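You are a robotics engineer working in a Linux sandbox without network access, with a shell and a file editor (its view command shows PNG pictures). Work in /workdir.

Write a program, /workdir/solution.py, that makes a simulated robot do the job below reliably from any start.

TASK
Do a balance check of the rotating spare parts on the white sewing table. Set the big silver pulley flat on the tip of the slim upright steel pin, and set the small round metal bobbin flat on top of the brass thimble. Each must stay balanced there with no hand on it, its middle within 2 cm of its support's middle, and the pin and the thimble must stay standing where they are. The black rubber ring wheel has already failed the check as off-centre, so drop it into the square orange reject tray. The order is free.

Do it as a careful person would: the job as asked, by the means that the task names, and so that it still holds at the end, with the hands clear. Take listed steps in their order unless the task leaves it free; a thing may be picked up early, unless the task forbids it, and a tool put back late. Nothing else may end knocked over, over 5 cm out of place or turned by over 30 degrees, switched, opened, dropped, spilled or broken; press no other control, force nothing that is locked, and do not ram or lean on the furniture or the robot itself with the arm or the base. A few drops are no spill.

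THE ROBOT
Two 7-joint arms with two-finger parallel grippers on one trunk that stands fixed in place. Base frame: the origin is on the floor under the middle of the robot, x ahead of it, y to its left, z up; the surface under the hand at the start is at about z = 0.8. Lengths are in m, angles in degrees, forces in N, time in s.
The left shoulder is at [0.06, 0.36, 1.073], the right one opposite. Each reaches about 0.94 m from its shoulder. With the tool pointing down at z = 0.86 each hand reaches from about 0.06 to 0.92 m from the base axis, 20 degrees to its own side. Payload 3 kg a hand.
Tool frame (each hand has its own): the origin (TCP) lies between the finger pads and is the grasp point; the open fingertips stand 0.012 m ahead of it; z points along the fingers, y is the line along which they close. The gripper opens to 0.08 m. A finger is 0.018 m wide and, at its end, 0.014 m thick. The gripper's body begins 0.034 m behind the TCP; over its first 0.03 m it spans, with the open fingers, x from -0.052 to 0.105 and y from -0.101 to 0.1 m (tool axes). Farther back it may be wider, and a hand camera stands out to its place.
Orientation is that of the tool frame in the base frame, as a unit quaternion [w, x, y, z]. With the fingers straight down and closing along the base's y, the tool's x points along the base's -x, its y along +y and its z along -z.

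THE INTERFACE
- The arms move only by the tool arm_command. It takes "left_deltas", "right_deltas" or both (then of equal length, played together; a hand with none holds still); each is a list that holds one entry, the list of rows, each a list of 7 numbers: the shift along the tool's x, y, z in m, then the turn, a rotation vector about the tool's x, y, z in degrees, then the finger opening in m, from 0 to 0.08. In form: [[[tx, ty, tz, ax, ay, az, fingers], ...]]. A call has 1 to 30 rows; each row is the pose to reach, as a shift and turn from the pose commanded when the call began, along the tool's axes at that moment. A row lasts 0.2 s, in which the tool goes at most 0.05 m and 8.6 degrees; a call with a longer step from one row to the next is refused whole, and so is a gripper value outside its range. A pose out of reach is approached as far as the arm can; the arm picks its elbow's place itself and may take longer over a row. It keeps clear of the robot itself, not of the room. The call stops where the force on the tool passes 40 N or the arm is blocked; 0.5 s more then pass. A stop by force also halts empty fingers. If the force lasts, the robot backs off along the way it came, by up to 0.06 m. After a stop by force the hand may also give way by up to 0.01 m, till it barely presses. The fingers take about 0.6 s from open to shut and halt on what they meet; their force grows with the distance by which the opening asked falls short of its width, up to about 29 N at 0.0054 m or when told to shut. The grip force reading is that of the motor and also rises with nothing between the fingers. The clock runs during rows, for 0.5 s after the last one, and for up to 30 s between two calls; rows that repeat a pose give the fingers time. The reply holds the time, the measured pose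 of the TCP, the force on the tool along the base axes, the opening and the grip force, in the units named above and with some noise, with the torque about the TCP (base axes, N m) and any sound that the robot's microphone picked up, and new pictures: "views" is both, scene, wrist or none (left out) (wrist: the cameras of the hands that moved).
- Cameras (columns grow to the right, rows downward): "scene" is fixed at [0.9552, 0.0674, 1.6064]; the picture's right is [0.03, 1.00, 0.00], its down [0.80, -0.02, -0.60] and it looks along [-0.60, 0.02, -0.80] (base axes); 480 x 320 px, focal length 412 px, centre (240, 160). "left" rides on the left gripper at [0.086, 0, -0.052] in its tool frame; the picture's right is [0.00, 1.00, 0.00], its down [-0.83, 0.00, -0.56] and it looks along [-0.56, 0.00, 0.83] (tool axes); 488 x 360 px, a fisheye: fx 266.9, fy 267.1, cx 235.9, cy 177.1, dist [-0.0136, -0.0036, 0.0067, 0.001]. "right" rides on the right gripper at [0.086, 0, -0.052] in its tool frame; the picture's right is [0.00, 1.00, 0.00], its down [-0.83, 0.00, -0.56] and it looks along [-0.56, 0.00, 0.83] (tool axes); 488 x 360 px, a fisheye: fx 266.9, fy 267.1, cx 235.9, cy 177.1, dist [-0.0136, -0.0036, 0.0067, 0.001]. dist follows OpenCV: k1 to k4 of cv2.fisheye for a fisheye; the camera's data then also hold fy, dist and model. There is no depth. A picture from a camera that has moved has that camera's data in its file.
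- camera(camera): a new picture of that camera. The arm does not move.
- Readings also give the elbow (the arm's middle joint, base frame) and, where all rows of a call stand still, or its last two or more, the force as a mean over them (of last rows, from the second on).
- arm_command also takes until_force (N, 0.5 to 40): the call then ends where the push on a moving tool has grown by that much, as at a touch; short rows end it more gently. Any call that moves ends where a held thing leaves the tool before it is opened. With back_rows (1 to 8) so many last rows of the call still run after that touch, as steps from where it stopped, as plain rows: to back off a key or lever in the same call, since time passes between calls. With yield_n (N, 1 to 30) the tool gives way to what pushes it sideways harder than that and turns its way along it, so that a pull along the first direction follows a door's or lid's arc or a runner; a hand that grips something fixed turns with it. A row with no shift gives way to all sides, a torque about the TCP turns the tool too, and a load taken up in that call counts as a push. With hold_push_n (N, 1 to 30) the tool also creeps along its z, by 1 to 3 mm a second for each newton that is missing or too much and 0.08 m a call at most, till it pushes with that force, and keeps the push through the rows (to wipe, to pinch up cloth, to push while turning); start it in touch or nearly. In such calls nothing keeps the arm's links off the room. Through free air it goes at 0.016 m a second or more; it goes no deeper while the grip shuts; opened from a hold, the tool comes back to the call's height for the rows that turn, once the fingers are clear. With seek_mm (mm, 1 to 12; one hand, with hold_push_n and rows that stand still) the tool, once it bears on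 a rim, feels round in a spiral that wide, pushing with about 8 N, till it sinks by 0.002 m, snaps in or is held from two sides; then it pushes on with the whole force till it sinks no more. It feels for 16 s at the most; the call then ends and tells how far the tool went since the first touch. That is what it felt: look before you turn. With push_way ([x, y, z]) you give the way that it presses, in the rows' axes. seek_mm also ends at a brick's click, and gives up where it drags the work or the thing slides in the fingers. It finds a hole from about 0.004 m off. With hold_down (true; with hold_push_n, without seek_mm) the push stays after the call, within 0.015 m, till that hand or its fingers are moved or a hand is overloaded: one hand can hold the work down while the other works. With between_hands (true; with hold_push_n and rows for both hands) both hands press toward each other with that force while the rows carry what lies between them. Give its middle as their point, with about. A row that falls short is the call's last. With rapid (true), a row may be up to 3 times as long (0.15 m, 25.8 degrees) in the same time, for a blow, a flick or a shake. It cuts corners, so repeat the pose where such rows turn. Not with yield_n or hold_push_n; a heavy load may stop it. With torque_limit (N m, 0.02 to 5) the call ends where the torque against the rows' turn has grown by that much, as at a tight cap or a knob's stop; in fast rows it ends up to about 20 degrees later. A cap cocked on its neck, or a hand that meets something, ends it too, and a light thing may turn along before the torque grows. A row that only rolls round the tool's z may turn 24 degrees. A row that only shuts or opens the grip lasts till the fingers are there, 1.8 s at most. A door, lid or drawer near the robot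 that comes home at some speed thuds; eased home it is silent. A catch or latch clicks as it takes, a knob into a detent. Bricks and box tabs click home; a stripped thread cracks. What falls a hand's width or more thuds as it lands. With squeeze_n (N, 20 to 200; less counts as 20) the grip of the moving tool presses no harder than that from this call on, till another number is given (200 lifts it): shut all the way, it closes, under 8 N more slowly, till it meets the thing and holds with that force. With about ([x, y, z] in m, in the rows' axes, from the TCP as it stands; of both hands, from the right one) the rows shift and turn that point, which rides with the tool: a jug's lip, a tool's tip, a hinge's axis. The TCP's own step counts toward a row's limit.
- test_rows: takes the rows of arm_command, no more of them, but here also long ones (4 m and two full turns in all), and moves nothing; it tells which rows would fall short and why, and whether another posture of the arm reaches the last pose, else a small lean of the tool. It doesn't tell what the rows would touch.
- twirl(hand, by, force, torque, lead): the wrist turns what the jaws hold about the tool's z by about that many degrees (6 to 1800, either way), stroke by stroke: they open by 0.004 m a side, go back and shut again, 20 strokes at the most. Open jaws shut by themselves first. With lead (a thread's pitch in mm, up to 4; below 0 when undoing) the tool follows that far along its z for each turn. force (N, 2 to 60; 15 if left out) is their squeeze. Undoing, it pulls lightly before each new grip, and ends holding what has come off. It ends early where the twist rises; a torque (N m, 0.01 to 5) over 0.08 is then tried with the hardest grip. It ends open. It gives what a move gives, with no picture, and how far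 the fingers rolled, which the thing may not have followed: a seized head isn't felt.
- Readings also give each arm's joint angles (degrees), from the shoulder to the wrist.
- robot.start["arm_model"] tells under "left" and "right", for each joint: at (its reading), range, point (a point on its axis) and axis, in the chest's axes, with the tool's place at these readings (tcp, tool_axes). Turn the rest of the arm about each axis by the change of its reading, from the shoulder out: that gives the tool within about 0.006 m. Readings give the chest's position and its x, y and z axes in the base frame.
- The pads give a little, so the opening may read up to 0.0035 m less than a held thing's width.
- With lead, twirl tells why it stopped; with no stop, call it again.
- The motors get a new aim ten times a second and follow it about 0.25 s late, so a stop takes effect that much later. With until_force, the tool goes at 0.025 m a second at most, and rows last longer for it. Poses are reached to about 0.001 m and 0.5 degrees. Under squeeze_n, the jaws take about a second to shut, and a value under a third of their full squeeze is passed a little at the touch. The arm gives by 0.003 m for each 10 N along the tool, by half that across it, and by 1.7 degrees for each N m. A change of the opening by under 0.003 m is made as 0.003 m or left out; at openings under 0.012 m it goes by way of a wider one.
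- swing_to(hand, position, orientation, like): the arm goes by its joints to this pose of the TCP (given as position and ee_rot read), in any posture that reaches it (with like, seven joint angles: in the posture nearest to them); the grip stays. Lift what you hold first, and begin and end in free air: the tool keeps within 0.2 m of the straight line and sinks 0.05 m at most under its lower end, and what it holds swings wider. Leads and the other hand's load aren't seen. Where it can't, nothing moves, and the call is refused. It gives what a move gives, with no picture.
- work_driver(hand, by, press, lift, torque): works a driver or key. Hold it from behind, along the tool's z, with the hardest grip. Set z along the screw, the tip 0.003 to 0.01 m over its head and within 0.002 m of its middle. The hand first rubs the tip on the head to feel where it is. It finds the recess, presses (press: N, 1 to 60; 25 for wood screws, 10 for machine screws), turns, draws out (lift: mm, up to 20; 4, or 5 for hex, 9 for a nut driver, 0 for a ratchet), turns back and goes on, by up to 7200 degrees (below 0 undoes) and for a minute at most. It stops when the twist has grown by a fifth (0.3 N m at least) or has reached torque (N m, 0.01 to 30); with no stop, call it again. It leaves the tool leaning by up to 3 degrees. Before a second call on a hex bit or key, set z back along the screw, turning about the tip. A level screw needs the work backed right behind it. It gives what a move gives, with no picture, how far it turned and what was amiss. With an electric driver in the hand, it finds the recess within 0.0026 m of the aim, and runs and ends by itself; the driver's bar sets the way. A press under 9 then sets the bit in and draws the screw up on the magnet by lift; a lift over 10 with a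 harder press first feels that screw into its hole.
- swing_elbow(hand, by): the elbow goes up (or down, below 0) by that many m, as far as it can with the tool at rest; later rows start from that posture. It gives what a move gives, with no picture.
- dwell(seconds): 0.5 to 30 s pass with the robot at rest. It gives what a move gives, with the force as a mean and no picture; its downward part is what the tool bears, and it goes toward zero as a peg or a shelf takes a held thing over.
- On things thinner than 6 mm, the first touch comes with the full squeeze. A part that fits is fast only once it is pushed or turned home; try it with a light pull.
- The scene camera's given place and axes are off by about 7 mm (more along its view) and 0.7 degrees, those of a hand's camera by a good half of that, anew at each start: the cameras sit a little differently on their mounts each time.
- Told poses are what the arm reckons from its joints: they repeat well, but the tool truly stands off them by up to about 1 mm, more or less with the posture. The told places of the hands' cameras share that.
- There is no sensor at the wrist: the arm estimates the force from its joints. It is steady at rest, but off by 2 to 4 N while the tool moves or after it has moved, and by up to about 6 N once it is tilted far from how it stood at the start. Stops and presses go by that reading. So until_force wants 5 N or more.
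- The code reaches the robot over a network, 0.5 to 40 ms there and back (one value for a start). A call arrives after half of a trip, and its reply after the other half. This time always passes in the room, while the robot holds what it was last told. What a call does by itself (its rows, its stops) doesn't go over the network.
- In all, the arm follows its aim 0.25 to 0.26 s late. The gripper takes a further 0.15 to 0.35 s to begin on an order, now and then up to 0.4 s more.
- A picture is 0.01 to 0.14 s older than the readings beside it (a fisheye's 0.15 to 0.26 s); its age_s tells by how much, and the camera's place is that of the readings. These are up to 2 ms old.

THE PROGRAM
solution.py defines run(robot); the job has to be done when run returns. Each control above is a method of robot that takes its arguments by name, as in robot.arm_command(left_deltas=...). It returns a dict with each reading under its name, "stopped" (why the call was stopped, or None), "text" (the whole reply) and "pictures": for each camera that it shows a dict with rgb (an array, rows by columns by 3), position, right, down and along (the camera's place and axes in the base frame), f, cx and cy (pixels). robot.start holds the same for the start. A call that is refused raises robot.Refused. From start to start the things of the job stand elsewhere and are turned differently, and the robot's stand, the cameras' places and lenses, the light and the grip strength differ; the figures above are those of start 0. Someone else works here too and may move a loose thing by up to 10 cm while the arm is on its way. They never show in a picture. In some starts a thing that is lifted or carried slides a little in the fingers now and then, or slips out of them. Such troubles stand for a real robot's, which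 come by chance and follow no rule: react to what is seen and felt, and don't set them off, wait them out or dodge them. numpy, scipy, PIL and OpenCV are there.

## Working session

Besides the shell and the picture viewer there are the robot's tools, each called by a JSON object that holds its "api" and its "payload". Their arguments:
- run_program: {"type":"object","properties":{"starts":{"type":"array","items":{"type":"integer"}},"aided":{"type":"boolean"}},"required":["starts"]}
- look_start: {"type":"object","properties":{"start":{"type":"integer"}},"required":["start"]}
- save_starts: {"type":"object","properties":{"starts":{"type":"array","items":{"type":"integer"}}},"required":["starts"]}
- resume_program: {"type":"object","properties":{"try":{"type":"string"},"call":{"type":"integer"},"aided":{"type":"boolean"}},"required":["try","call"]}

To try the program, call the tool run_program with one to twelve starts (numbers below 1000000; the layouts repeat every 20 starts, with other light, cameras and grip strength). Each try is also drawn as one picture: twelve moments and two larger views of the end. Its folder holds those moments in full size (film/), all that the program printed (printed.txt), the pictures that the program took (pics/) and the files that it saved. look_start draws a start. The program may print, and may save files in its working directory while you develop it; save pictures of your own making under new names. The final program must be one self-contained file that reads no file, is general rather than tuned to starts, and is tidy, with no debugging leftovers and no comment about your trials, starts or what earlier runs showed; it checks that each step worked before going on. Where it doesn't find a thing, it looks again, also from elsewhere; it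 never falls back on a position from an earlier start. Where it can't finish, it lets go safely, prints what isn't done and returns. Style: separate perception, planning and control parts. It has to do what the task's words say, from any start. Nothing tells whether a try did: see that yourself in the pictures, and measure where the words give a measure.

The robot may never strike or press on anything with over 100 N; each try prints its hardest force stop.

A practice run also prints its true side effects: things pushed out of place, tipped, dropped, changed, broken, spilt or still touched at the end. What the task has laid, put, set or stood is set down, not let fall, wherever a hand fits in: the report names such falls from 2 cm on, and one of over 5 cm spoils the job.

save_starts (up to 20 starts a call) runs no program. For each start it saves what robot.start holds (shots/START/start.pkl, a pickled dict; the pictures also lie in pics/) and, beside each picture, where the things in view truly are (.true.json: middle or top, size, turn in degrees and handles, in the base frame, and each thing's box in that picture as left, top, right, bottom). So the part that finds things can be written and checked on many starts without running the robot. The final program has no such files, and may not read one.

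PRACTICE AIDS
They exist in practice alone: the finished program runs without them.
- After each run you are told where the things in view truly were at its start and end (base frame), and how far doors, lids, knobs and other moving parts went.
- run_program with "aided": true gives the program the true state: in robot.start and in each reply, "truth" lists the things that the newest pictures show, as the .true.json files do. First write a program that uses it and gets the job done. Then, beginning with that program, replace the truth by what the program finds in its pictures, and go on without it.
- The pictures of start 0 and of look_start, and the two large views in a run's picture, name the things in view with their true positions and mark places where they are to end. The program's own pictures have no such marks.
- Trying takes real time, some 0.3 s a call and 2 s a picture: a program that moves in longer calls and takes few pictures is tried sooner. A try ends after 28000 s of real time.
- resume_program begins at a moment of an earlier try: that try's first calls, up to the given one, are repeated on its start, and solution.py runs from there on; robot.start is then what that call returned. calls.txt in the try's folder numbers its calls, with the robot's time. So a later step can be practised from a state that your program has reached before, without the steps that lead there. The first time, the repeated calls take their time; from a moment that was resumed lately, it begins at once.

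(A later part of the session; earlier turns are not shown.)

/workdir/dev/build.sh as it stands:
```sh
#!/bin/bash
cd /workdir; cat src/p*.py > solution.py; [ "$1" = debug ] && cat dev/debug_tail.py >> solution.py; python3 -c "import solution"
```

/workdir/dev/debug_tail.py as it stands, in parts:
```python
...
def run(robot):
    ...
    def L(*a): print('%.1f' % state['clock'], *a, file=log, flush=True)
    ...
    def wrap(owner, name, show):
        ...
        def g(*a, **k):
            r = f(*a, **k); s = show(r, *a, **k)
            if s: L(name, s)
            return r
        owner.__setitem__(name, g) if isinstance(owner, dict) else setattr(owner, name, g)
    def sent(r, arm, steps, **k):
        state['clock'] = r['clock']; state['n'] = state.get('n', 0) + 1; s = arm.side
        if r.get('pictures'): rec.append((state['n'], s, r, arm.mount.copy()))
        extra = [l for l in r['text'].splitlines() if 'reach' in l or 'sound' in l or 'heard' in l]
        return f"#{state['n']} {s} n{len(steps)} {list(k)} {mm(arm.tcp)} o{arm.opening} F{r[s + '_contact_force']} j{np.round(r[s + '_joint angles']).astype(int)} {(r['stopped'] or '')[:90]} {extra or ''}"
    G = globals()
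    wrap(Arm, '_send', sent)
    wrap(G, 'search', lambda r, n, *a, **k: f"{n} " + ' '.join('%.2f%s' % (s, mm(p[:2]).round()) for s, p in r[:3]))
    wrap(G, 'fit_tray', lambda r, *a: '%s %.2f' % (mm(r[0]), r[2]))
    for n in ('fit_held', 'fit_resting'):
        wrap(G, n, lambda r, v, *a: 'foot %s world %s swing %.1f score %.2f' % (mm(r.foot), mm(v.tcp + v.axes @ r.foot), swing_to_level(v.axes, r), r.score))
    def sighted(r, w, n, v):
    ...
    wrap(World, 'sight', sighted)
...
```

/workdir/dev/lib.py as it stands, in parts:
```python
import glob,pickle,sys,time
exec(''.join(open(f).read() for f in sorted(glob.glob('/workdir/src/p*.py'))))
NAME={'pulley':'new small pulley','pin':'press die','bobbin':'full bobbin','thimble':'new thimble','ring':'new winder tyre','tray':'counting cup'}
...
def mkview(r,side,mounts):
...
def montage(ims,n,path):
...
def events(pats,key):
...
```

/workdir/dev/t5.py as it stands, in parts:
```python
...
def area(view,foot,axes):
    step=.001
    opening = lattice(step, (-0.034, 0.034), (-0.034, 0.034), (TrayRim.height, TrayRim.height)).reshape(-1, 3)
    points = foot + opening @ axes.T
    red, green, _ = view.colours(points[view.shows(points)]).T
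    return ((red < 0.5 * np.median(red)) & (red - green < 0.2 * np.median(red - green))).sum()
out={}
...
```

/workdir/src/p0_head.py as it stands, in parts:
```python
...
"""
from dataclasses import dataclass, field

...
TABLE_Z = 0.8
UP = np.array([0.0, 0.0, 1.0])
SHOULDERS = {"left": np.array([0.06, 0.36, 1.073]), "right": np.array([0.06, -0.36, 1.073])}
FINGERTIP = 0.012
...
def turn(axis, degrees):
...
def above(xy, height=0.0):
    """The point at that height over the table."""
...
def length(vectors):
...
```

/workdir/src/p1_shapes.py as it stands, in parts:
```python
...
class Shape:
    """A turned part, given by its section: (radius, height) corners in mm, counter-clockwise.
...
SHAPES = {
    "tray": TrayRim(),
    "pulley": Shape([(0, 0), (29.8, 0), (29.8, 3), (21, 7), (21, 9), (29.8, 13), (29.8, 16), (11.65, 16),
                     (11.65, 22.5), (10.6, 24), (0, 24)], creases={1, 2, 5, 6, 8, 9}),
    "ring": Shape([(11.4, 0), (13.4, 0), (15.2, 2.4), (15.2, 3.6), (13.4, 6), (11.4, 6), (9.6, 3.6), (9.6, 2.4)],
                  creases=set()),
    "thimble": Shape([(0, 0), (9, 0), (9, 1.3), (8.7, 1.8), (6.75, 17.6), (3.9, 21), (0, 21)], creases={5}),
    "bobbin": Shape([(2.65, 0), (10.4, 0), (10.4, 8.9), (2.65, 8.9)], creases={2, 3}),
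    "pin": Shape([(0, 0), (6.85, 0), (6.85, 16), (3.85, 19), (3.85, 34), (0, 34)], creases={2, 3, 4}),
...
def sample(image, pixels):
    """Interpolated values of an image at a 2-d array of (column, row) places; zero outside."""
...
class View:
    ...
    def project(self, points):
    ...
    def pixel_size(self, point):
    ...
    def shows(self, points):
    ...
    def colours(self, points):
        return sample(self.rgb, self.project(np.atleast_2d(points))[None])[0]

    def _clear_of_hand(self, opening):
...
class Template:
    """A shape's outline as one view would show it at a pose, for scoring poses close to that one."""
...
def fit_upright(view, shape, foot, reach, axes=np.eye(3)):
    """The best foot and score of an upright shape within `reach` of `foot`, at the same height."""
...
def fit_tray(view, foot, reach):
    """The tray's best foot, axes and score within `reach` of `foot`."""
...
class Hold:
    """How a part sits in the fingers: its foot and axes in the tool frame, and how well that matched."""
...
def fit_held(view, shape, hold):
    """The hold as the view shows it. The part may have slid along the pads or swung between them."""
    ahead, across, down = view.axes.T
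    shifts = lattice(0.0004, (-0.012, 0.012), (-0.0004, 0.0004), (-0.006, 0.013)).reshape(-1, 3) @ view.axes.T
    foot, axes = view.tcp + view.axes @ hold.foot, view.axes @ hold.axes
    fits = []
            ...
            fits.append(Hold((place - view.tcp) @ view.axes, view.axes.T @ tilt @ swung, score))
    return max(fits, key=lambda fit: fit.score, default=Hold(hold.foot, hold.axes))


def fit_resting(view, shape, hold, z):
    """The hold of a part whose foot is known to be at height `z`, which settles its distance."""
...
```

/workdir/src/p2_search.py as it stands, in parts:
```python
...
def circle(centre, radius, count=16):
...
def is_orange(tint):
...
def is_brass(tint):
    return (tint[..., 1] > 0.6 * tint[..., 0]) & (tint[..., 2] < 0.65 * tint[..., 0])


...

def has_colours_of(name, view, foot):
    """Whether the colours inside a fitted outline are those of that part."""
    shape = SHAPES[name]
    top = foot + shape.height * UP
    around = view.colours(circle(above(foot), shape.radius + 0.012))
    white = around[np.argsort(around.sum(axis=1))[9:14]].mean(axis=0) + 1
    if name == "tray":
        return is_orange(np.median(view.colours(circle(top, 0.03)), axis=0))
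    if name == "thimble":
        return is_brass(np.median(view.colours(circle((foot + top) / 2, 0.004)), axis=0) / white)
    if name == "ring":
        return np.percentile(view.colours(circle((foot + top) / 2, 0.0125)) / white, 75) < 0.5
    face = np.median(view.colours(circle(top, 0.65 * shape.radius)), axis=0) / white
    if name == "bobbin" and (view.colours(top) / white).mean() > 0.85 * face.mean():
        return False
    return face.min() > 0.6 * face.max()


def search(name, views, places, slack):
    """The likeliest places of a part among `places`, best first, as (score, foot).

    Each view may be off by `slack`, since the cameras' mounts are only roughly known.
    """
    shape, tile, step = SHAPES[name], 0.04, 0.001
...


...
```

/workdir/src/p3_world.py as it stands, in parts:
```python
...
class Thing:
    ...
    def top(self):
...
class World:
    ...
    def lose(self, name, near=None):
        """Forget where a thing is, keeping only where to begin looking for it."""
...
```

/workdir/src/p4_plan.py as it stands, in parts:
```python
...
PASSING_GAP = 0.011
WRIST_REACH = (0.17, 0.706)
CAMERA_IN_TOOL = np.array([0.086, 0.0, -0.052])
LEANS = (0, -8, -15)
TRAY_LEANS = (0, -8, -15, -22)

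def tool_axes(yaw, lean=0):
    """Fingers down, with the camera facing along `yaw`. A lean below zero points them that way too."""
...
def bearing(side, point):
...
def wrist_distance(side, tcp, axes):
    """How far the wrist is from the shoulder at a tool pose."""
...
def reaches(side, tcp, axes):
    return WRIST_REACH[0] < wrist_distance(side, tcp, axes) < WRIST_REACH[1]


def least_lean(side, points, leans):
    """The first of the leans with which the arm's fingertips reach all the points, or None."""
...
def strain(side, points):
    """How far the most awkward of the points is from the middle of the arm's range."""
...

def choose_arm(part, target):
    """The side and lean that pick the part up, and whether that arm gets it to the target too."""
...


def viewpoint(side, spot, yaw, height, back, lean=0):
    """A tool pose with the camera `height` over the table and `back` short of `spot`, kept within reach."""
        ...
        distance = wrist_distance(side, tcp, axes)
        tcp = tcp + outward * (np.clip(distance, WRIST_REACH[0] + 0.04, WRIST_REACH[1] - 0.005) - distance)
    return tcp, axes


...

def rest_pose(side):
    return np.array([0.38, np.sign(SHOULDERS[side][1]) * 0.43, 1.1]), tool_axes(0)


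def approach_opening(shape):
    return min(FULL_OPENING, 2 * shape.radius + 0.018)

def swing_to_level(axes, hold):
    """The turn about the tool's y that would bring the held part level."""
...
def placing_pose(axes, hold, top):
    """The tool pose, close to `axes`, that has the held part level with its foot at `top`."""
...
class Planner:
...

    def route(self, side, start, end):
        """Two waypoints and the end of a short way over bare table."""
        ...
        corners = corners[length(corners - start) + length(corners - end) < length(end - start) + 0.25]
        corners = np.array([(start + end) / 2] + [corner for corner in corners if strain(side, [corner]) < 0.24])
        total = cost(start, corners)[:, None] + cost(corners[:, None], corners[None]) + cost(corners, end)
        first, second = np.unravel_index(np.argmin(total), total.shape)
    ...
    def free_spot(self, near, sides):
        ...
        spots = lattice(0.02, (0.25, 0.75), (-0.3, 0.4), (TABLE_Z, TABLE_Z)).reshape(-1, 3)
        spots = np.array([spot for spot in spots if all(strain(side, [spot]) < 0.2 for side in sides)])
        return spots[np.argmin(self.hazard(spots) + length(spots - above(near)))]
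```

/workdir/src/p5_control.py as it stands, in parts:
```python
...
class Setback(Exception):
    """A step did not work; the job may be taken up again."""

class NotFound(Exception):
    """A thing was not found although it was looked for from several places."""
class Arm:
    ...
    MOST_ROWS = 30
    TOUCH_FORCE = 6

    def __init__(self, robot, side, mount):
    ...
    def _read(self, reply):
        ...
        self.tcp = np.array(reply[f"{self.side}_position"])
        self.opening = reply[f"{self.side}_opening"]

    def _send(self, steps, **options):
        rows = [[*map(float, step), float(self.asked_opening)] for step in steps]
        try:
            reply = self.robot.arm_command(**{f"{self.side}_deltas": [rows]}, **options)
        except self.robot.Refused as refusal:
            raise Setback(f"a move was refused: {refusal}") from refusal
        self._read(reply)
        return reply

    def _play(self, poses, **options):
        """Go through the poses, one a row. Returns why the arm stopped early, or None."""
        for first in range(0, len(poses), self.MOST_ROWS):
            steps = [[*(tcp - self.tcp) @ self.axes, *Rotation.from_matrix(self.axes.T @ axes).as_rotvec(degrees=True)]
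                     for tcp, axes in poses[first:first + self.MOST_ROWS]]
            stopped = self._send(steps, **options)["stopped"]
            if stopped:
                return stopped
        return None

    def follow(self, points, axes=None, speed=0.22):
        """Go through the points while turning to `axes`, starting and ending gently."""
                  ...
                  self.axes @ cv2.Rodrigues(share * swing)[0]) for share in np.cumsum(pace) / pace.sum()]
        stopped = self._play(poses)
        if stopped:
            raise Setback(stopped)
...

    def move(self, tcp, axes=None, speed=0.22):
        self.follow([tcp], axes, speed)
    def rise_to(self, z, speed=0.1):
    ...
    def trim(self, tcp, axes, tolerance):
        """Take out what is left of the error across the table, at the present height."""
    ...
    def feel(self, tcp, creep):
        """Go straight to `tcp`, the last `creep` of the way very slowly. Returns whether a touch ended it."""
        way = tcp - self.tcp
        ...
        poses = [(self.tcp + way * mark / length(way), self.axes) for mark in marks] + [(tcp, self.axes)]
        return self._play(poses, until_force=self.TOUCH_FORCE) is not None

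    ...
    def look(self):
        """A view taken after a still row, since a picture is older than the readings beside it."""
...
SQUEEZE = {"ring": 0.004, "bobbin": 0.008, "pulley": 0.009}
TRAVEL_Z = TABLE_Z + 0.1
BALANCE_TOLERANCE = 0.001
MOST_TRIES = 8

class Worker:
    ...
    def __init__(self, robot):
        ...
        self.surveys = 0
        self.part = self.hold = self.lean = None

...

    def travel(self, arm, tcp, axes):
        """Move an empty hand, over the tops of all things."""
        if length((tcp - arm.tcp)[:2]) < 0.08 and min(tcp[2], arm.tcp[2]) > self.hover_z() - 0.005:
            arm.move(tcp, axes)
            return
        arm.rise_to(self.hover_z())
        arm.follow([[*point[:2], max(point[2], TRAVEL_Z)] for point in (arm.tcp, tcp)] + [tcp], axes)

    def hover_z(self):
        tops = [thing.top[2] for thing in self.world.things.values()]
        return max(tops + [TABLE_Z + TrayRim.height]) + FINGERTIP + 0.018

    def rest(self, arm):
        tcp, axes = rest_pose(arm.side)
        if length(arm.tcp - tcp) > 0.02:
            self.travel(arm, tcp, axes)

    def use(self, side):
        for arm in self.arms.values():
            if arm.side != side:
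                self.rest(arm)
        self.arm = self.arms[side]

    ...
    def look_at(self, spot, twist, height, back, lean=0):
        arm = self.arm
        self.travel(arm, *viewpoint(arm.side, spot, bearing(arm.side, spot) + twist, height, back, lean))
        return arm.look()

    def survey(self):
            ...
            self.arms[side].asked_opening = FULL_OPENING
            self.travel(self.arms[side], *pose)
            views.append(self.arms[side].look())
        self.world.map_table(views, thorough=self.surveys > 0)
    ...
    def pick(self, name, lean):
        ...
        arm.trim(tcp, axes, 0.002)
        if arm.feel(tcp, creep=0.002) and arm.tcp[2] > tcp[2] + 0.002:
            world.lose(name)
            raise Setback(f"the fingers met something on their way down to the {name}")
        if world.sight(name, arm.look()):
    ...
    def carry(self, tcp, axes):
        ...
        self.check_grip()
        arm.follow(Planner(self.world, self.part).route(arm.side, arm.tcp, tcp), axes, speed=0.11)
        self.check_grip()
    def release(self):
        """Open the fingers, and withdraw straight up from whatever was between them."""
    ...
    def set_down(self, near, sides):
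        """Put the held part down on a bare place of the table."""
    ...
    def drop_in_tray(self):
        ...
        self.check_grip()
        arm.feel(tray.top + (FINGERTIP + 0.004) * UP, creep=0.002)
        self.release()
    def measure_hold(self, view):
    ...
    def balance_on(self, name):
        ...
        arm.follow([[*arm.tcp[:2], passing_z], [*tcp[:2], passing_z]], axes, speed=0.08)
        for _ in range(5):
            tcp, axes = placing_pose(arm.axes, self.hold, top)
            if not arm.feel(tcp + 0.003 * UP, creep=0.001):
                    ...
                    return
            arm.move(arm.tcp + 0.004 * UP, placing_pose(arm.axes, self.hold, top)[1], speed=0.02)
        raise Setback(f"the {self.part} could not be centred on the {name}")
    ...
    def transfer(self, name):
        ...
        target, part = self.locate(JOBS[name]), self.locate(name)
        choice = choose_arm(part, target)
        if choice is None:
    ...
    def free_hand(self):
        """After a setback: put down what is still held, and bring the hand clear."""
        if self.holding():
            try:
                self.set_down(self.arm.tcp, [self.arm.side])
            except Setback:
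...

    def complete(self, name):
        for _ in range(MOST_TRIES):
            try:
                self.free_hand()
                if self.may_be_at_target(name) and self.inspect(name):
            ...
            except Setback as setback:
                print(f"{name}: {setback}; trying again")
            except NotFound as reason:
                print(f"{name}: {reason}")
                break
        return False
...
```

```bash
cd /workdir && python3 - <<'E'
import re
def sub(path, old, new):
    s=open(path).read(); assert s.count(old)==1,(path,old,s.count(old)); open(path,'w').write(s.replace(old,new))
def between(path,a,b,new):
    s=open(path).read(); i=s.index(a); j=s.index(b,i); open(path,'w').write(s[:i]+new+s[j:])
H,S,Q,W,P,C=['src/'+n+'.py' for n in('p0_head','p1_shapes','p2_search','p3_world','p4_plan','p5_control')]
sub(H,'from dataclasses import','from contextlib import suppress\nfrom dataclasses import')
sub(S,'''Shape([(2.65, 0), (10.4, 0), (10.4, 8.9), (2.65, 8.9)], creases={2, 3}),''',
'''Shape([(2.6, 0), (10.45, 0), (10.45, 0.9), (9.45, 0.9), (10.35, 8.7), (10.35, 9), (2.6, 9)],
                    creases={3, 4, 6}),''')
sub(S,'''    """The hold as the view shows it. The part may have slid along the pads or swung between them."""''',
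'''    """The hold as the view shows it. The part may have slid along the pads or swung between them.

    One view tells distance poorly, so of two matches about as good the one nearer the last hold wins.
    """''')
sub(S,'''key=lambda fit: fit.score, default=Hold(hold.foot, hold.axes))''','''key=lambda fit: fit.score - 10 * length(fit.foot - hold.foot), default=Hold(hold.foot, hold.axes))''')
sub(Q,'> 1e-4','> 7e-5')

sub(P,'WRIST_REACH = (0.17, 0.706)','WRIST_REACH = (0.235, 0.706)\nOTHER_SHOULDER_GAP = 0.23')
sub(P,'LEANS = (0, -8, -15)\nTRAY_LEANS = (0, -8, -15, -22)','LEANS = (0, -8, 8, -15, 15, 22)\nTRAY_LEANS = (*LEANS, -22)\nREST_HEADINGS = {"left": 56, "right": -18}')
sub(P,'''    return WRIST_REACH[0] < wrist_distance(side, tcp, axes) < WRIST_REACH[1]
''','''    return (WRIST_REACH[0] < wrist_distance(side, tcp, axes) < WRIST_REACH[1]
            and length(tcp[:2] - SHOULDERS[side][:2] * [1, -1]) > OTHER_SHOULDER_GAP)
''')
between(P,'def choose_arm','def viewpoint','''def choose_arm(part, target, shunned):
    """The side and lean that pick the part up, and whether that arm gets it to the target too; or None."""
    options = []
    for side in SHOULDERS:
        pick_lean = least_lean(side, [part.foot], LEANS)
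        if pick_lean is None:
            continue
        if target.name == "tray":
            lean = None if least_lean(side, [target.top], TRAY_LEANS) is None else pick_lean
        else:
            lean = least_lean(side, [part.foot, target.top], LEANS)
        direct, lean = (False, pick_lean) if lean is None else (True, lean)
        drawbacks = (not direct, side == shunned, abs(lean), strain(side, [part.foot, target.foot]))
        options.append((drawbacks, (side, lean, direct)))
    return min(options)[1] if options else None


''')
sub(P,'WRIST_REACH[0] + 0.04, WRIST_REACH[1] - 0.005','WRIST_REACH[0], WRIST_REACH[1] - 0.005')
between(P,'def rest_pose','def approach_opening','''def folded_pose(side, heading):
    """The tool pose, drawn in and high over the table, at which an arm turns about its shoulder."""
    return SHOULDERS[side] + 0.36 * turn("z", heading)[:, 0], tool_axes(heading)


''')
sub(P,'def route(self, side, start, end):','def route(self, side, start, end, lean):')
sub(P,'''        corners = np.array([(start + end) / 2] + [corner for corner in corners if strain(side, [corner]) < 0.24])
''','''        within = [reaches(side, corner, tool_axes(bearing(side, corner), lean)) for corner in corners]
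        corners = np.vstack([(start + end) / 2, corners[within]])
''')
sub(P,'if all(strain(side, [spot]) < 0.2 for side in sides)','if all(strain(side, [spot]) < 0.16 for side in sides)')

sub(C,'''class NotFound(Exception):''','''class Shortfall(Setback):
    """A hand did not get to its pose."""


class NotFound(Exception):''')
between(C,'''        self.opening = reply[f"{self.side}_opening"]''','    def _play','''        self.opening = reply[f"{self.side}_opening"]
        self.is_twisted = abs(reply[f"{self.side}_joint angles"][2]) > self.MOST_TWIST

    def _call(self, control, **arguments):
        try:
            reply = control(**arguments)
        except self.robot.Refused as refusal:
            raise Shortfall(f"a move was refused: {refusal}") from refusal
        self._read(reply)
        return reply

    def _send(self, steps, **options):
        rows = [[*map(float, step), float(self.asked_opening)] for step in steps]
        return self._call(self.robot.arm_command, **{f"{self.side}_deltas": [rows]}, **options)

    def _check_arrival(self, stopped, tcp, axes):
        if stopped:
            raise Setback(stopped.split(";")[0])
        if length(self.tcp - tcp) > 0.008 or Rotation.from_matrix(self.axes.T @ axes).magnitude() > 0.05:
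            raise Shortfall(f"the {self.side} hand fell short of its pose")

''')
sub(C,'    TOUCH_FORCE = 6\n','    MOST_TWIST = 25\n    TOUCH_FORCE = 6\n')
between(C,'        stopped = self._play(poses)\n','    def move(','''        self._check_arrival(self._play(poses), points[-1], axes)

    def swing(self, heading):
        """Go by the joints to a folded pose. That also undoes the twist which straight moves leave in the upper arm."""
        tcp, axes = folded_pose(self.side, heading)
        posture = [-heading if self.side == "left" else heading, -35, 0, 150, 0, 65, 0]
        reply = self._call(self.robot.swing_to, hand=self.side, position=tcp.tolist(), like=[*map(float, posture)],
                           orientation=np.roll(Rotation.from_matrix(axes).as_quat(), 1).tolist())
        self._check_arrival(reply["stopped"], tcp, axes)

''')
sub(C,'Returns whether a touch ended it.','Returns whether something held it up.')
sub(C,'''        return self._play(poses, until_force=self.TOUCH_FORCE) is not None''','''        return self._play(poses, until_force=self.TOUCH_FORCE) is not None or abs(self.tcp[2] - tcp[2]) > 0.0025''')
sub(C,'BALANCE_TOLERANCE = 0.001','CENTRING_TOLERANCES = (0.0007, 0.0008, 0.001, 0.0012, 0.0015, 0.0015)')
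between(C,'    def travel(','    def hover_z','''    def travel(self, arm, tcp, axes):
        """Move an empty hand, over the tops of all things."""
        heading = bearing(arm.side, tcp)
        if arm.is_twisted or abs(heading - bearing(arm.side, arm.tcp)) > 40:
            self.swing(arm, heading)
        self.cross(arm, tcp, axes)

    def cross(self, arm, tcp, axes):
        if length((tcp - arm.tcp)[:2]) < 0.08 and min(tcp[2], arm.tcp[2]) > self.hover_z() - 0.005:
            arm.move(tcp, axes)
            return
        arm.rise_to(self.hover_z())
        arm.follow([[*point[:2], max(point[2], TRAVEL_Z)] for point in (arm.tcp, tcp)] + [tcp], axes)

    def swing(self, arm, heading):
        if arm.tcp[2] < SWING_Z or strain(arm.side, [arm.tcp]) > 0.15:
            with suppress(Shortfall):
                self.cross(arm, *folded_pose(arm.side, bearing(arm.side, arm.tcp)))
            arm.rise_to(SWING_Z)
        arm.swing(heading)

''')
between(C,'    def rest(','    def use(','''    def rest(self, arm):
        heading = REST_HEADINGS[arm.side]
        if length(arm.tcp - folded_pose(arm.side, heading)[0]) > 0.02:
            self.swing(arm, heading)

''')
sub(C,'TRAVEL_Z = TABLE_Z + 0.1\n','TRAVEL_Z = TABLE_Z + 0.1\nSWING_Z = TABLE_Z + 0.2\n')
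sub(C,'''        self.travel(arm, *viewpoint(arm.side, spot, bearing(arm.side, spot) + twist, height, back, lean))
''','''        with suppress(Shortfall):
            self.travel(arm, *viewpoint(arm.side, spot, bearing(arm.side, spot) + twist, height, back, lean))
''')
sub(C,'''            self.travel(self.arms[side], *pose)
''','''            with suppress(Shortfall):
                self.travel(self.arms[side], *pose)
''')
sub(C,'''arm.tcp[2] > tcp[2] + 0.002:
            world.lose(name)
            raise Setback(f"the fingers met something on their way down to the {name}")''','''arm.tcp[2] > tcp[2] + 0.002:
            world.lose(name)
            raise Shortfall(f"the fingers did not get down to the {name}")''')
sub(C,'route(arm.side, arm.tcp, tcp), axes','route(arm.side, arm.tcp, tcp, self.lean), axes')
sub(C,'arm.feel(tray.top + (FINGERTIP + 0.004) * UP, creep=0.002)','arm.move(tray.top + (FINGERTIP + 0.008) * UP, speed=0.03)')
between(C,'        for _ in range(5):\n','''            arm.move(arm.tcp + 0.004 * UP''','''        for tolerance in CENTRING_TOLERANCES:
            tcp, axes = placing_pose(arm.axes, self.hold, top)
            touched = arm.feel(tcp + 0.003 * UP, creep=0.001)
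            if not touched:
                arm.trim(tcp, axes, 0.0005)
                touched = arm.feel(np.array([*arm.tcp[:2], tcp[2] - 0.006]), creep=0.012)
            view = arm.look()
            self.measure_hold(view)
            if touched and abs((arm.tcp + arm.axes @ self.hold.foot - top)[2]) < 0.0025:
                self.hold = fit_resting(view, shape, self.hold, top[2])
                off_centre = length(arm.tcp + arm.axes @ self.hold.foot - top)
                if off_centre < tolerance and abs(swing_to_level(arm.axes, self.hold)) < 3:
                    self.release()
                    return
''')
sub(C,'''        choice = choose_arm(part, target)''','''        choice = choose_arm(part, target, self.shunned)''')
sub(C,'self.part = self.hold = self.lean = None','self.part = self.hold = self.lean = self.shunned = None')
sub(C,'''put down what is still held, and''','''put back what is still held, and''')
sub(C,'self.set_down(self.arm.tcp, [self.arm.side])','self.set_down(self.world.last_known[self.part], [self.arm.side])')
sub(C,'''    def complete(self, name):
''','''    def complete(self, name):
        """Try till the part is seen at its target. After an arm has fallen short, the other one is preferred."""
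        self.shunned = None
''')
sub(C,'''                print(f"{name}: {setback}; trying again")
''','''                print(f"{name}: {setback}; trying again")
                if isinstance(setback, Shortfall):
                    self.shunned = self.arm.side
''')
D='dev/debug_tail.py'
between(D,'    def sent(','    G = globals()','''    def sent(r, arm, control, **k):
        state['clock'] = r['clock']; state['n'] = state.get('n', 0) + 1; s = arm.side
        if r.get('pictures'): rec.append((state['n'], s, r, arm.mount.copy()))
        extra = [l for l in r['text'].splitlines() if 'reach' in l or 'sound' in l or 'heard' in l]
        steps = k.pop(s + '_deltas', [[]])[0]
        return f"_send #{state['n']} {s} n{len(steps)} {list(k) if steps else 'SWING'} {mm(arm.tcp)} o{arm.opening} F{r[s + '_contact_force']} j{np.round(r[s + '_joint angles']).astype(int)} {(r['stopped'] or '')[:90]} {extra or ''}"
''')
sub(D,"wrap(Arm, '_send', sent)","wrap(Arm, '_call', sent)")
sub(D,"if s: L(name, s)","if s: L(s) if name == '_call' else L(name, s)")
E
cat > dev/edit.py <<'E'
def sub(path, old, new):
    s=open(path).read(); assert s.count(old)==1,(path,old,s.count(old)); open(path,'w').write(s.replace(old,new))
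def between(path,a,b,new):
    s=open(path).read(); i=s.index(a); j=s.index(b,i); open(path,'w').write(s[:i]+new+s[j:])
H,S,Q,W,P,C=['/workdir/src/'+n+'.py' for n in('p0_head','p1_shapes','p2_search','p3_world','p4_plan','p5_control')]
D='/workdir/dev/debug_tail.py'
E
cat > dev/stats.py <<'E'
import sys,glob,re,collections,numpy as np
S=collections.defaultdict(list)
nums=lambda s:[float(x) for x in re.findall(r'-?\d+\.?\d*',s)]
for pat in sys.argv[1:]:
  for d in sorted(glob.glob(f'/workdir/runs/{pat}*')):
    tag=d.split('/')[-1].replace('_start',':'); shown=0
    for l in open(d+'/log.txt'):
        w=l.split(); t=tag+'@'+w[0] if w else ''
        if len(w)<4: continue
        if w[1] in('sight','shows_done') and w[1:3]!=['shows_done','ring']: S[' '.join(w[1:4])].append((float(w[5]),t))
        if w[1]=='search': S['search '+w[2]].append((float(w[3].split('[')[0]),t))
        if w[1] in('fit_held','fit_resting'): S[w[1]].append((float(w[-1]),t))
        if w[1]=='shows_done' and w[2]!='ring' and w[3]=='True':
            o=nums(l.split('off')[1]); S['-off '+w[2]].append((-round(np.hypot(*o[:2]),1),t))
        if w[1]=='_send':
            S['-j3'].append((-abs(nums(l.split(' j[')[1])[2]),t))
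            if 'SWING' in l: S['swings'].append((0,t))
            if ('reach' in l or 'limit' in l or 'block' in l) and shown<2: shown+=1; print(tag,re.sub(' +',' ',l).replace('approached as far as the arm can','')[:230].strip())
for k in sorted(S):
    v=sorted(S[k],reverse='False' in k); print(k,len(v),'med %.2f'%np.median([a for a,_ in v]),' '.join('%.2f(%s)'%x for x in v[:2]))
E
dev/build.sh debug
```

```text
(no output)
```

{"api": "run_program", "payload": {"starts": [56,53,45,58,41,59]}}

```text
start 56: the program ran to its end; ended at 188 s after 100 calls; force stops 0; side effects: none; picture: runs/009_start56/film.png
truly, at the start (base frame, m): new small pulley middle [0.345, 0.271, 0.812], turned 54.0 degrees; press die middle [0.366, 0.203, 0.817], turned -29.0 degrees; full bobbin middle [0.499, 0.023, 0.804], turned 44.0 degrees; new thimble middle [0.726, -0.192, 0.81], turned 47.0 degrees; new winder tyre middle [0.306, -0.031, 0.803], turned 84.0 degrees; counting cup middle [0.401, -0.132, 0.817], turned 64.0 degrees; spoon middle [0.77, 0.07, 0.804], turned -90.0 degrees; corner lockstitch machine table drawer middle [0.51, -0.119, 0.71], slid to 0.0 (shut 0.0, open 0.172)
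truly, at the end (base frame, m): new small pulley middle [0.366, 0.203, 0.846], turned 50.0 degrees; full bobbin middle [0.727, -0.192, 0.825], turned 76.0 degrees; new thimble middle [0.726, -0.192, 0.811], turned 47.0 degrees; new winder tyre middle [0.4, -0.133, 0.807], turned 86.0 degrees; counting cup middle [0.401, -0.132, 0.817], turned 64.0 degrees
truly, parts that move: corner lockstitch machine table drawer slides from 0 (shut) to 172 (open) mm: 0 at the start, 0 to 0 on the way, 0 at the end; corner lockstitch machine slide plate slides from 0 (shut) to 45 (open) mm: 0 at the start, 0 to 0 on the way, 0 at the end; corner lockstitch machine tension knob turns from 0 (shut) to 180 (open) degrees: 90 at the start, 90 to 90 on the way, 90 at the end; corner lockstitch machine foot lifter turns from 0 (shut) to 70 (open) degrees: 70 at the start, 70 to 70 on the way, 70 at the end; corner lockstitch machine needle bar slides from 0 (shut) to 24 (open) mm: 0 at the start, 0 to 0 on the way, 0 at the end; corner lockstitch machine presser foot slides from 0 (shut) to 12 (open) mm: 12 at the start, 12 to 12 on the way, 12 at the end; corner lockstitch machine feed dog slides from -6 (shut) to 6 (open) mm: 0 at the start, 0 to 0 on the way, 0 at the end

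start 53: the program ran to its end; ended at 191 s after 97 calls; force stops 0; side effects: none; picture: runs/009_start53/film.png
truly, at the start (base frame, m): new small pulley middle [0.406, 0.328, 0.812], turned 128.0 degrees; press die middle [0.758, 0.356, 0.817], turned -170.0 degrees; full bobbin middle [0.534, 0.27, 0.804], turned 178.0 degrees; new thimble middle [0.541, -0.031, 0.81], turned 157.0 degrees; new winder tyre middle [0.392, 0.136, 0.803], turned 67.0 degrees; counting cup middle [0.808, 0.059, 0.817], turned -140.0 degrees; corner lockstitch machine table drawer middle [0.56, -0.069, 0.71], slid to 0.0 (shut 0.0, open 0.172); corner lockstitch machine slide plate middle [0.93, 0.015, 0.817], slid to 0.0 (shut 0.0, open 0.045); corner lockstitch machine foot lifter middle [0.979, 0.075, 0.913], turned to 70.0 degrees (shut 0.0, open 70.0); corner lockstitch machine tension knob middle [1.006, -0.038, 0.95], turned to 90.0 degrees (shut 0.0, open 180.0)
truly, at the end (base frame, m): new small pulley middle [0.758, 0.356, 0.846], turned 33.0 degrees; full bobbin middle [0.54, -0.031, 0.825], turned 154.0 degrees; new thimble middle [0.541, -0.031, 0.811], turned 157.0 degrees; new winder tyre middle [0.811, 0.057, 0.807], turned 80.0 degrees; counting cup middle [0.808, 0.059, 0.817], turned -140.0 degrees
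truly, parts that move: corner lockstitch machine table drawer slides from 0 (shut) to 172 (open) mm: 0 at the start, 0 to 0 on the way, 0 at the end; corner lockstitch machine slide plate slides from 0 (shut) to 45 (open) mm: 0 at the start, 0 to 0 on the way, 0 at the end; corner lockstitch machine foot lifter turns from 0 (shut) to 70 (open) degrees: 70 at the start, 70 to 70 on the way, 70 at the end; corner lockstitch machine tension knob turns from 0 (shut) to 180 (open) degrees: 90 at the start, 90 to 90 on the way, 90 at the end; corner lockstitch machine presser foot slides from 0 (shut) to 12 (open) mm: 12 at the start, 12 to 12 on the way, 12 at the end; corner lockstitch machine needle bar slides from 0 (shut) to 24 (open) mm: 0 at the start, 0 to 0 on the way, 0 at the end; corner lockstitch machine feed dog slides from -6 (shut) to 6 (open) mm: 0 at the start, 0 to 0 on the way, 0 at the end
bobbin: the bobbin is not where it was; trying again

start 45: the program ran to its end; ended at 244 s after 124 calls; force stops 0; side effects: none; picture: runs/009_start45/film.png
truly, at the start (base frame, m): new small pulley middle [0.315, 0.24, 0.812], turned -125.0 degrees; press die middle [0.483, 0.239, 0.817], turned -137.0 degrees; full bobbin middle [0.272, -0.05, 0.804], turned 15.0 degrees; new thimble middle [0.541, -0.204, 0.81], turned -54.0 degrees; new winder tyre middle [0.396, -0.013, 0.803], turned 120.0 degrees; counting cup middle [0.485, -0.077, 0.817], turned -98.0 degrees; spoon middle [0.646, 0.066, 0.804], turned -90.0 degrees; corner lockstitch machine table drawer middle [0.46, -0.169, 0.71], slid to 0.0 (shut 0.0, open 0.172); corner lockstitch machine tension knob middle [0.906, -0.138, 0.95], turned to 90.0 degrees (shut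 0.0, open 180.0); corner lockstitch machine foot lifter middle [0.879, -0.025, 0.913], turned to 70.0 degrees (shut 0.0, open 70.0)
truly, at the end (base frame, m): new small pulley middle [0.483, 0.238, 0.846], turned 163.0 degrees; full bobbin middle [0.541, -0.204, 0.825], turned 89.0 degrees; new thimble middle [0.542, -0.205, 0.811], turned -54.0 degrees; new winder tyre middle [0.486, -0.078, 0.807], turned 119.0 degrees; counting cup middle [0.485, -0.077, 0.817], turned -98.0 degrees
truly, parts that move: corner lockstitch machine table drawer slides from 0 (shut) to 172 (open) mm: 0 at the start, 0 to 0 on the way, 0 at the end; corner lockstitch machine tension knob turns from 0 (shut) to 180 (open) degrees: 90 at the start, 90 to 90 on the way, 90 at the end; corner lockstitch machine foot lifter turns from 0 (shut) to 70 (open) degrees: 70 at the start, 70 to 70 on the way, 70 at the end; corner lockstitch machine slide plate slides from 0 (shut) to 45 (open) mm: 0 at the start, 0 to 0 on the way, 0 at the end; corner lockstitch machine presser foot slides from 0 (shut) to 12 (open) mm: 12 at the start, 12 to 12 on the way, 12 at the end; corner lockstitch machine needle bar slides from 0 (shut) to 24 (open) mm: 0 at the start, 0 to 0 on the way, 0 at the end; corner lockstitch machine feed dog slides from -6 (shut) to 6 (open) mm: 0 at the start, 0 to 0 on the way, 0 at the end
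bobbin: the bobbin is not where it was; trying again

start 58: the program ran to its end; ended at 1176 s after 578 calls; force stops 0; side effects: none; picture: runs/009_start58/film.png
truly, at the start (base frame, m): new small pulley middle [0.344, 0.311, 0.812], turned 130.0 degrees; press die middle [0.425, 0.213, 0.817], turned -27.0 degrees; full bobbin middle [0.331, 0.05, 0.804], turned -123.0 degrees; new thimble middle [0.417, -0.072, 0.81], turned -164.0 degrees; new winder tyre middle [0.297, -0.116, 0.803], turned 106.0 degrees; counting cup middle [0.569, 0.001, 0.817], turned 75.0 degrees; spoon middle [0.72, 0.209, 0.804], turned -90.0 degrees; corner lockstitch machine tension knob middle [0.906, -0.088, 0.95], turned to 90.0 degrees (shut 0.0, open 180.0); corner lockstitch machine foot lifter middle [0.879, 0.025, 0.913], turned to 70.0 degrees (shut 0.0, open 70.0); corner lockstitch machine slide plate middle [0.83, -0.035, 0.817], slid to 0.0 (shut 0.0, open 0.045); corner lockstitch machine table drawer middle [0.46, -0.119, 0.71], slid to 0.0 (shut 0.0, open 0.172); corner lockstitch machine presser foot middle [0.9, -0.02, 0.857], slid to 0.012 (shut 0.0, open 0.012)
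truly, at the end (base frame, m): new small pulley middle [0.424, 0.212, 0.846], turned 121.0 degrees; full bobbin middle [0.416, -0.072, 0.825], turned -141.0 degrees; new thimble middle [0.417, -0.072, 0.811], turned -164.0 degrees; new winder tyre middle [0.31, -0.119, 0.803], turned 100.0 degrees; counting cup middle [0.569, 0.001, 0.817], turned 75.0 degrees
truly, parts that move: corner lockstitch machine tension knob turns from 0 (shut) to 180 (open) degrees: 90 at the start, 90 to 90 on the way, 90 at the end; corner lockstitch machine foot lifter turns from 0 (shut) to 70 (open) degrees: 70 at the start, 70 to 70 on the way, 70 at the end; corner lockstitch machine slide plate slides from 0 (shut) to 45 (open) mm: 0 at the start, 0 to 0 on the way, 0 at the end; corner lockstitch machine table drawer slides from 0 (shut) to 172 (open) mm: 0 at the start, 0 to 0 on the way, 0 at the end; corner lockstitch machine presser foot slides from 0 (shut) to 12 (open) mm: 12 at the start, 12 to 12 on the way, 12 at the end; corner lockstitch machine needle bar slides from 0 (shut) to 24 (open) mm: 0 at the start, 0 to 0 on the way, 0 at the end
ring: the tray is not where it was; trying again
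ring: the tray is not where it was; trying again
ring: the tray is not where it was; trying again
ring: the tray is not where it was; trying again
ring: the tray is not where it was; trying again
ring: the tray is not where it was; trying again
ring: the tray is not where it was; trying again
ring: the tray is not where it was; trying again
ring: the tray is not where it was; trying again
ring: the tray is not where it was; trying again
ring: the tray is not where it was; trying again
ring: the tray is not where it was; trying again
ring: the tray is not where it was; trying again
ring: the tray is not where it was; trying again
ring: the tray is not where it was; trying again
ring: the tray is not where it was; trying again
NOT done: ring in the tray

start 41: the program ran to its end; ended at 178 s after 96 calls; force stops 0; side effects: none; picture: runs/009_start41/film.png
truly, at the start (base frame, m): new small pulley middle [0.513, 0.266, 0.812], turned -62.0 degrees; press die middle [0.619, 0.195, 0.817], turned -28.0 degrees; full bobbin middle [0.354, 0.312, 0.804], turned 33.0 degrees; new thimble middle [0.613, 0.119, 0.81], turned -89.0 degrees; new winder tyre middle [0.525, 0.138, 0.803], turned 142.0 degrees; counting cup middle [0.587, -0.074, 0.817], turned 9.0 degrees
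truly, at the end (base frame, m): new small pulley middle [0.619, 0.195, 0.846], turned -66.0 degrees; full bobbin middle [0.612, 0.119, 0.825], turned 7.0 degrees; new thimble middle [0.613, 0.119, 0.811], turned -89.0 degrees; new winder tyre middle [0.587, -0.072, 0.807], turned 123.0 degrees; counting cup middle [0.587, -0.074, 0.817], turned 9.0 degrees
truly, parts that move: corner lockstitch machine slide plate slides from 0 (shut) to 45 (open) mm: 0 at the start, 0 to 0 on the way, 0 at the end; corner lockstitch machine foot lifter turns from 0 (shut) to 70 (open) degrees: 70 at the start, 70 to 70 on the way, 70 at the end; corner lockstitch machine tension knob turns from 0 (shut) to 180 (open) degrees: 90 at the start, 90 to 90 on the way, 90 at the end; corner lockstitch machine presser foot slides from 0 (shut) to 12 (open) mm: 12 at the start, 12 to 12 on the way, 12 at the end; corner lockstitch machine needle bar slides from 0 (shut) to 24 (open) mm: 0 at the start, 0 to 0 on the way, 0 at the end; corner lockstitch machine feed dog slides from -6 (shut) to 6 (open) mm: 0 at the start, 0 to 0 on the way, 0 at the end

start 59: the program ran to its end; ended at 160 s after 84 calls; force stops 0; side effects: none; picture: runs/009_start59/film.png
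truly, at the start (base frame, m): new small pulley middle [0.382, 0.181, 0.812], turned -171.0 degrees; press die middle [0.714, 0.207, 0.817], turned 79.0 degrees; full bobbin middle [0.503, 0.323, 0.804], turned 45.0 degrees; new thimble middle [0.744, 0.291, 0.81], turned 159.0 degrees; new winder tyre middle [0.389, -0.133, 0.803], turned -58.0 degrees; counting cup middle [0.506, 0.053, 0.817], turned 79.0 degrees
truly, at the end (base frame, m): new small pulley middle [0.714, 0.207, 0.846], turned -175.0 degrees; press die middle [0.714, 0.207, 0.817], turned 79.0 degrees; full bobbin middle [0.744, 0.291, 0.825], turned 13.0 degrees; new thimble middle [0.745, 0.291, 0.811], turned 159.0 degrees; new winder tyre middle [0.505, 0.053, 0.807], turned -36.0 degrees; counting cup middle [0.506, 0.053, 0.817], turned 79.0 degrees
truly, parts that move: corner lockstitch machine slide plate slides from 0 (shut) to 45 (open) mm: 0 at the start, 0 to 0 on the way, 0 at the end; corner lockstitch machine foot lifter turns from 0 (shut) to 70 (open) degrees: 70 at the start, 70 to 70 on the way, 70 at the end; corner lockstitch machine tension knob turns from 0 (shut) to 180 (open) degrees: 90 at the start, 90 to 90 on the way, 90 at the end; corner lockstitch machine presser foot slides from 0 (shut) to 12 (open) mm: 12 at the start, 12 to 12 on the way, 12 at the end; corner lockstitch machine needle bar slides from 0 (shut) to 24 (open) mm: 0 at the start, 0 to 0 on the way, 0 at the end
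```

```bash
cd /workdir && python3 dev/stats.py 009; grep -h "fit_tray\|sight tray" runs/009_start58/log.txt | sed 's/  */ /g' | cut -c1-70 | head -9; cd dev; cat > t6.py <<'E'
from lib import *
import itertools
ims=[]
for v,l in itertools.islice(events(['009_start58'],'sight tray'),3):
    f,a,s=fit_tray(v,nums(l.split(' at ')[1])[:3]/1000,0.012); im=np.uint8(v.rgb[:,:,::-1]).copy()
    for p in Template(v,SHAPES['tray'],f,a).pixels: cv2.circle(im,tuple(np.int32(p)),0,(0,255,0),-1)
    print(s,np.median(v.colours(circle(f+.035*UP,.03)),axis=0)); ims.append(im)
montage(ims,3,'a.png')
E
python3 t6.py
```

```text
-j3 1065 med -9.00 -39.00(009:45@68.5) -39.00(009:45@70.0)
-off bobbin 13 med -0.60 -1.40(009:58@634.3) -1.30(009:58@1168.2)
-off pulley 13 med -0.30 -1.10(009:58@631.1) -1.00(009:58@637.5)
fit_held 32 med 0.77 0.59(009:53@161.8) 0.61(009:45@191.5)
fit_resting 20 med 0.75 0.59(009:53@161.8) 0.61(009:45@202.2)
search bobbin 8 med 0.53 0.38(009:41@17.0) 0.39(009:59@17.1)
search pin 6 med 0.43 0.35(009:45@16.4) 0.39(009:53@16.4)
search pulley 6 med 0.53 0.30(009:56@16.4) 0.45(009:58@15.5)
search ring 21 med 0.81 0.75(009:56@16.4) 0.76(009:58@15.5)
search thimble 6 med 0.66 0.39(009:56@16.4) 0.62(009:53@16.4)
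shows_done bobbin True 13 med 0.74 0.67(009:56@174.5) 0.68(009:56@115.9)
shows_done pulley True 13 med 0.75 0.67(009:53@170.0) 0.69(009:53@185.3)
sight bobbin False 2 med 0.02 0.02(009:53@73.4) 0.02(009:45@70.7)
sight bobbin True 12 med 0.72 0.56(009:56@88.9) 0.60(009:59@74.5)
sight pin True 18 med 0.56 0.38(009:53@151.1) 0.41(009:56@129.0)
sight pulley True 12 med 0.71 0.57(009:45@182.6) 0.60(009:59@122.0)
sight ring True 42 med 0.95 0.85(009:45@41.9) 0.88(009:41@41.5)
sight thimble True 22 med 0.80 0.70(009:45@94.9) 0.71(009:56@68.7)
sight tray False 16 med 0.58 0.62(009:58@50.0) 0.60(009:58@952.9)
sight tray True 36 med 0.68 0.48(009:45@49.6) 0.50(009:41@49.1)
swings 77 med 0.00 0.00(009:41@119.4) 0.00(009:41@122.3)
15.5 fit_tray [566.9 3.5 800. ] 0.85
15.5 fit_tray [574.5 3.5 800. ] 0.66
15.5 fit_tray [567.8 0.7 800. ] 0.00
30.4 fit_tray [570.8 2.2 800. ] 0.66
30.4 sight tray True score 0.66 at [570.8 2.2 800. ] res [0. 0.] n0 mo
50.0 fit_tray [569.8 1.6 800. ] 0.62
50.0 sight tray False score 0.62 at [570.8 2.2 800. ] res [-1. -0.6] n
85.9 fit_tray [569.6 1. 800. ] 0.73
85.9 fit_tray [558.5 4.2 800. ] 0.00
0.6740433573722839 [98.5 54.5 16. ]
0.6156941056251526 [58.  41.5 12.5]
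0.680288553237915 [85.5 47.  14. ]
```

View /workdir/dev/a.png

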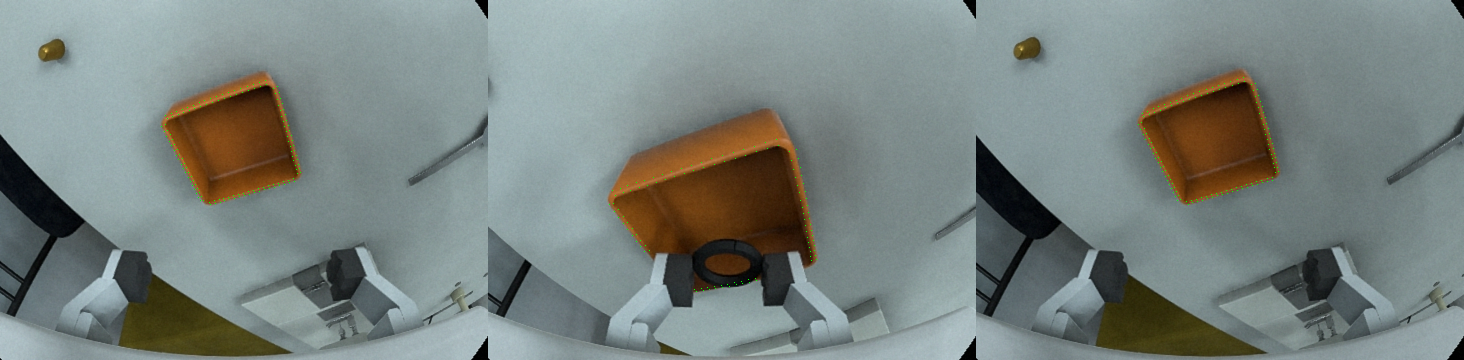

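```bash
cd /workdir/dev && cat > t7.py <<'E'
from lib import *
import collections
F=collections.defaultdict(list); cnt=collections.Counter()
def shown(v,p): 
    p=p[v.shows(p)]; return v.colours(p) if len(p) else np.zeros((1,3))
for v,l in events(sys.argv[1:],r'sight \w+ (True|False score 0.[3-9])'):
    n=l.split()[2]; cnt[v.tag.split('#')[0],n]+=1
    if cnt[v.tag.split('#')[0],n]>5: continue
    foot=nums(l.split(' at ')[1])[:3]/1000; sh=SHAPES[n]; top=foot+sh.height*UP
    a=shown(v,circle(above(foot),1.5*sh.radius+.01,32)); a=a[np.argsort(a.sum(1))]; white=a[len(a)//2:].mean(0)+1
    rec=lambda k,x:F[n+' '+k].append((float(x),v.tag))
    if n=='tray': c=np.median(shown(v,circle(top,.03)),0)/white; rec('g/r',c[1]/c[0]); rec('b/r',c[2]/c[0]); rec('r',c[0])
    elif n=='thimble': c=np.median(v.colours(circle((foot+top)/2,.004)),0)/white; rec('g/r',c[1]/c[0]); rec('b/r',c[2]/c[0])
    elif n=='ring': rec('p75',np.percentile(v.colours(circle((foot+top)/2,.0125))/white,75))
    else:
        c=np.median(v.colours(circle(top,.65*sh.radius)),0)/white; rec('min/max',c.min()/c.max())
        if n=='bobbin': rec('hole',(v.colours(top)/white).mean()/c.mean())
for k in sorted(F):
    x=sorted(F[k]); print(k,len(x),'%.2f(%s)'%x[0],'%.2f'%x[len(x)//2][0],'%.2f(%s)'%x[-1])
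E
python3 t7.py 006 007 009
```

```text
bobbin hole 31 0.01(009:41#40) 0.11 0.27(007:33#66)
bobbin min/max 31 0.85(007:27#38) 0.98 1.00(007:36#49)
pin min/max 41 0.98(006:20#59) 0.99 1.00(007:36#70)
pulley min/max 28 0.90(009:58#284) 0.98 0.99(009:45#91)
ring p75 31 0.16(007:27#18) 0.20 0.24(009:56#23)
thimble b/r 52 0.20(007:35#44) 0.27 0.29(009:59#43)
thimble g/r 52 0.65(007:35#44) 0.75 0.77(007:33#45)
tray b/r 57 0.10(009:56#92) 0.14 0.34(007:36#24)
tray g/r 57 0.42(007:25#24) 0.49 0.53(009:45#113)
tray r 57 0.37(007:36#24) 0.63 0.77(007:22#15)
```

```bash
cd /workdir/dev && python3 - <<'E'
from edit import *
between(Q,'def has_colours_of','def search(','''def has_colours_of(name, view, foot):
    """Whether the colours inside a fitted outline are those of that thing, taking the table round it as white."""
    shape = SHAPES[name]
    around = view.colours(circle(above(foot), 1.5 * shape.radius + 0.01, 32))
    white = around[np.argsort(around.sum(axis=1))[len(around) // 2:]].mean(axis=0) + 1

    def tint(level, spread):
        points = circle(foot + level * shape.height * UP, spread * shape.radius)
        return np.median(view.colours(points), axis=0) / white

    if name == "tray":
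        return is_orange(tint(1, 0.75))
    if name == "thimble":
        return is_brass(tint(0.5, 0.45))
    if name == "ring":
        return tint(0.5, 0.82).max() < 0.45
    face = tint(1, 0.65)
    if name == "bobbin" and tint(1, 0).mean() > 0.85 * face.mean():
        return False
    return face.min() > 0.6 * face.max()


''')
sub(Q,'tint[..., 1] > 0.6 * tint[..., 0]','tint[..., 1] > 0.57 * tint[..., 0]')
sub(S,'''        return sample(self.rgb, self.project(np.atleast_2d(points))[None])[0]
''','''        """The colours at those of the points that show; a single black if none does."""
        points = points[self.shows(points)]
        return sample(self.rgb, self.project(points)[None])[0] if len(points) else np.zeros((1, 3))
''')
sub(Q,'''    points = foot + opening @ axes.T
    red, green, _ = view.colours(points[view.shows(points)]).T
''','''    red, green, _ = view.colours(foot + opening @ axes.T).T
''')
E
grep -h "search" ../runs/009*/log.txt | awk '$1<20' | sed 's/  */ /g; s/\[[^]]*\]//g' | sort -k3,3 -k4,4 | awk '{a[$3]=a[$3]" "$4"/"$5} END{for(k in a)print k,a[k]}'
cat > t8.py <<'E'
from lib import *
V=pickle.load(open('/workdir/runs/009_start56/views.pkl','rb'))[:6]; M={'left':np.zeros(6),'right':np.zeros(6)}
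vs=[mkview(r,s,M) for n,s,r,m in V]
for n,p in(('pulley',(.345,.271)),('thimble',(.726,-.192))):
    f=above(p); print(n,[(int(v.shows(circle(f,.02+SHAPES[n].radius,8)).all()),round(v.pixel_size(f)*1000,2),round(float(fit_upright(v,SHAPES[n],f,.01)[1]),2)) for v in vs])
montage([np.uint8(v.rgb[:,:,::-1]) for v in vs],3,'a.png')
E
python3 t8.py | sed 's/np.float64//g'
```

```text
thimble  0.39/ 0.62/0.62 0.63/0.63 0.68/0.68 0.74/0.66 0.74/0.71
bobbin  0.38/0.16 0.39/0.38 0.50/0.50 0.56/0.52 0.56/0.53 0.61/0.61
ring  0.75/0.75 0.76/0.76 0.83/0.83 0.83/0.78 0.86/0.77 0.89/0.84
pulley  0.30/0.30 0.45/0.45 0.50/0.34 0.55/0.55 0.59/0.44 0.59/0.52
pin  0.35/0.22 0.39/0.25 0.42/0.18 0.44/0.32 0.45/0.45 0.47/0.30
pulley [(0, (1.95), 0.0), (0, (1.4), 0.0), (0, (1.71), 0.0), (0, (1.04), 0.0), (0, (1.66), 0.6), (1, (0.95), 0.35)]
thimble [(1, (1.09), 0.49), (0, (1.91), 0.0), (1, (1.43), 0.41), (0, (2.12), 0.0), (0, (1.89), 0.0), (0, (2.45), 0.0)]
```

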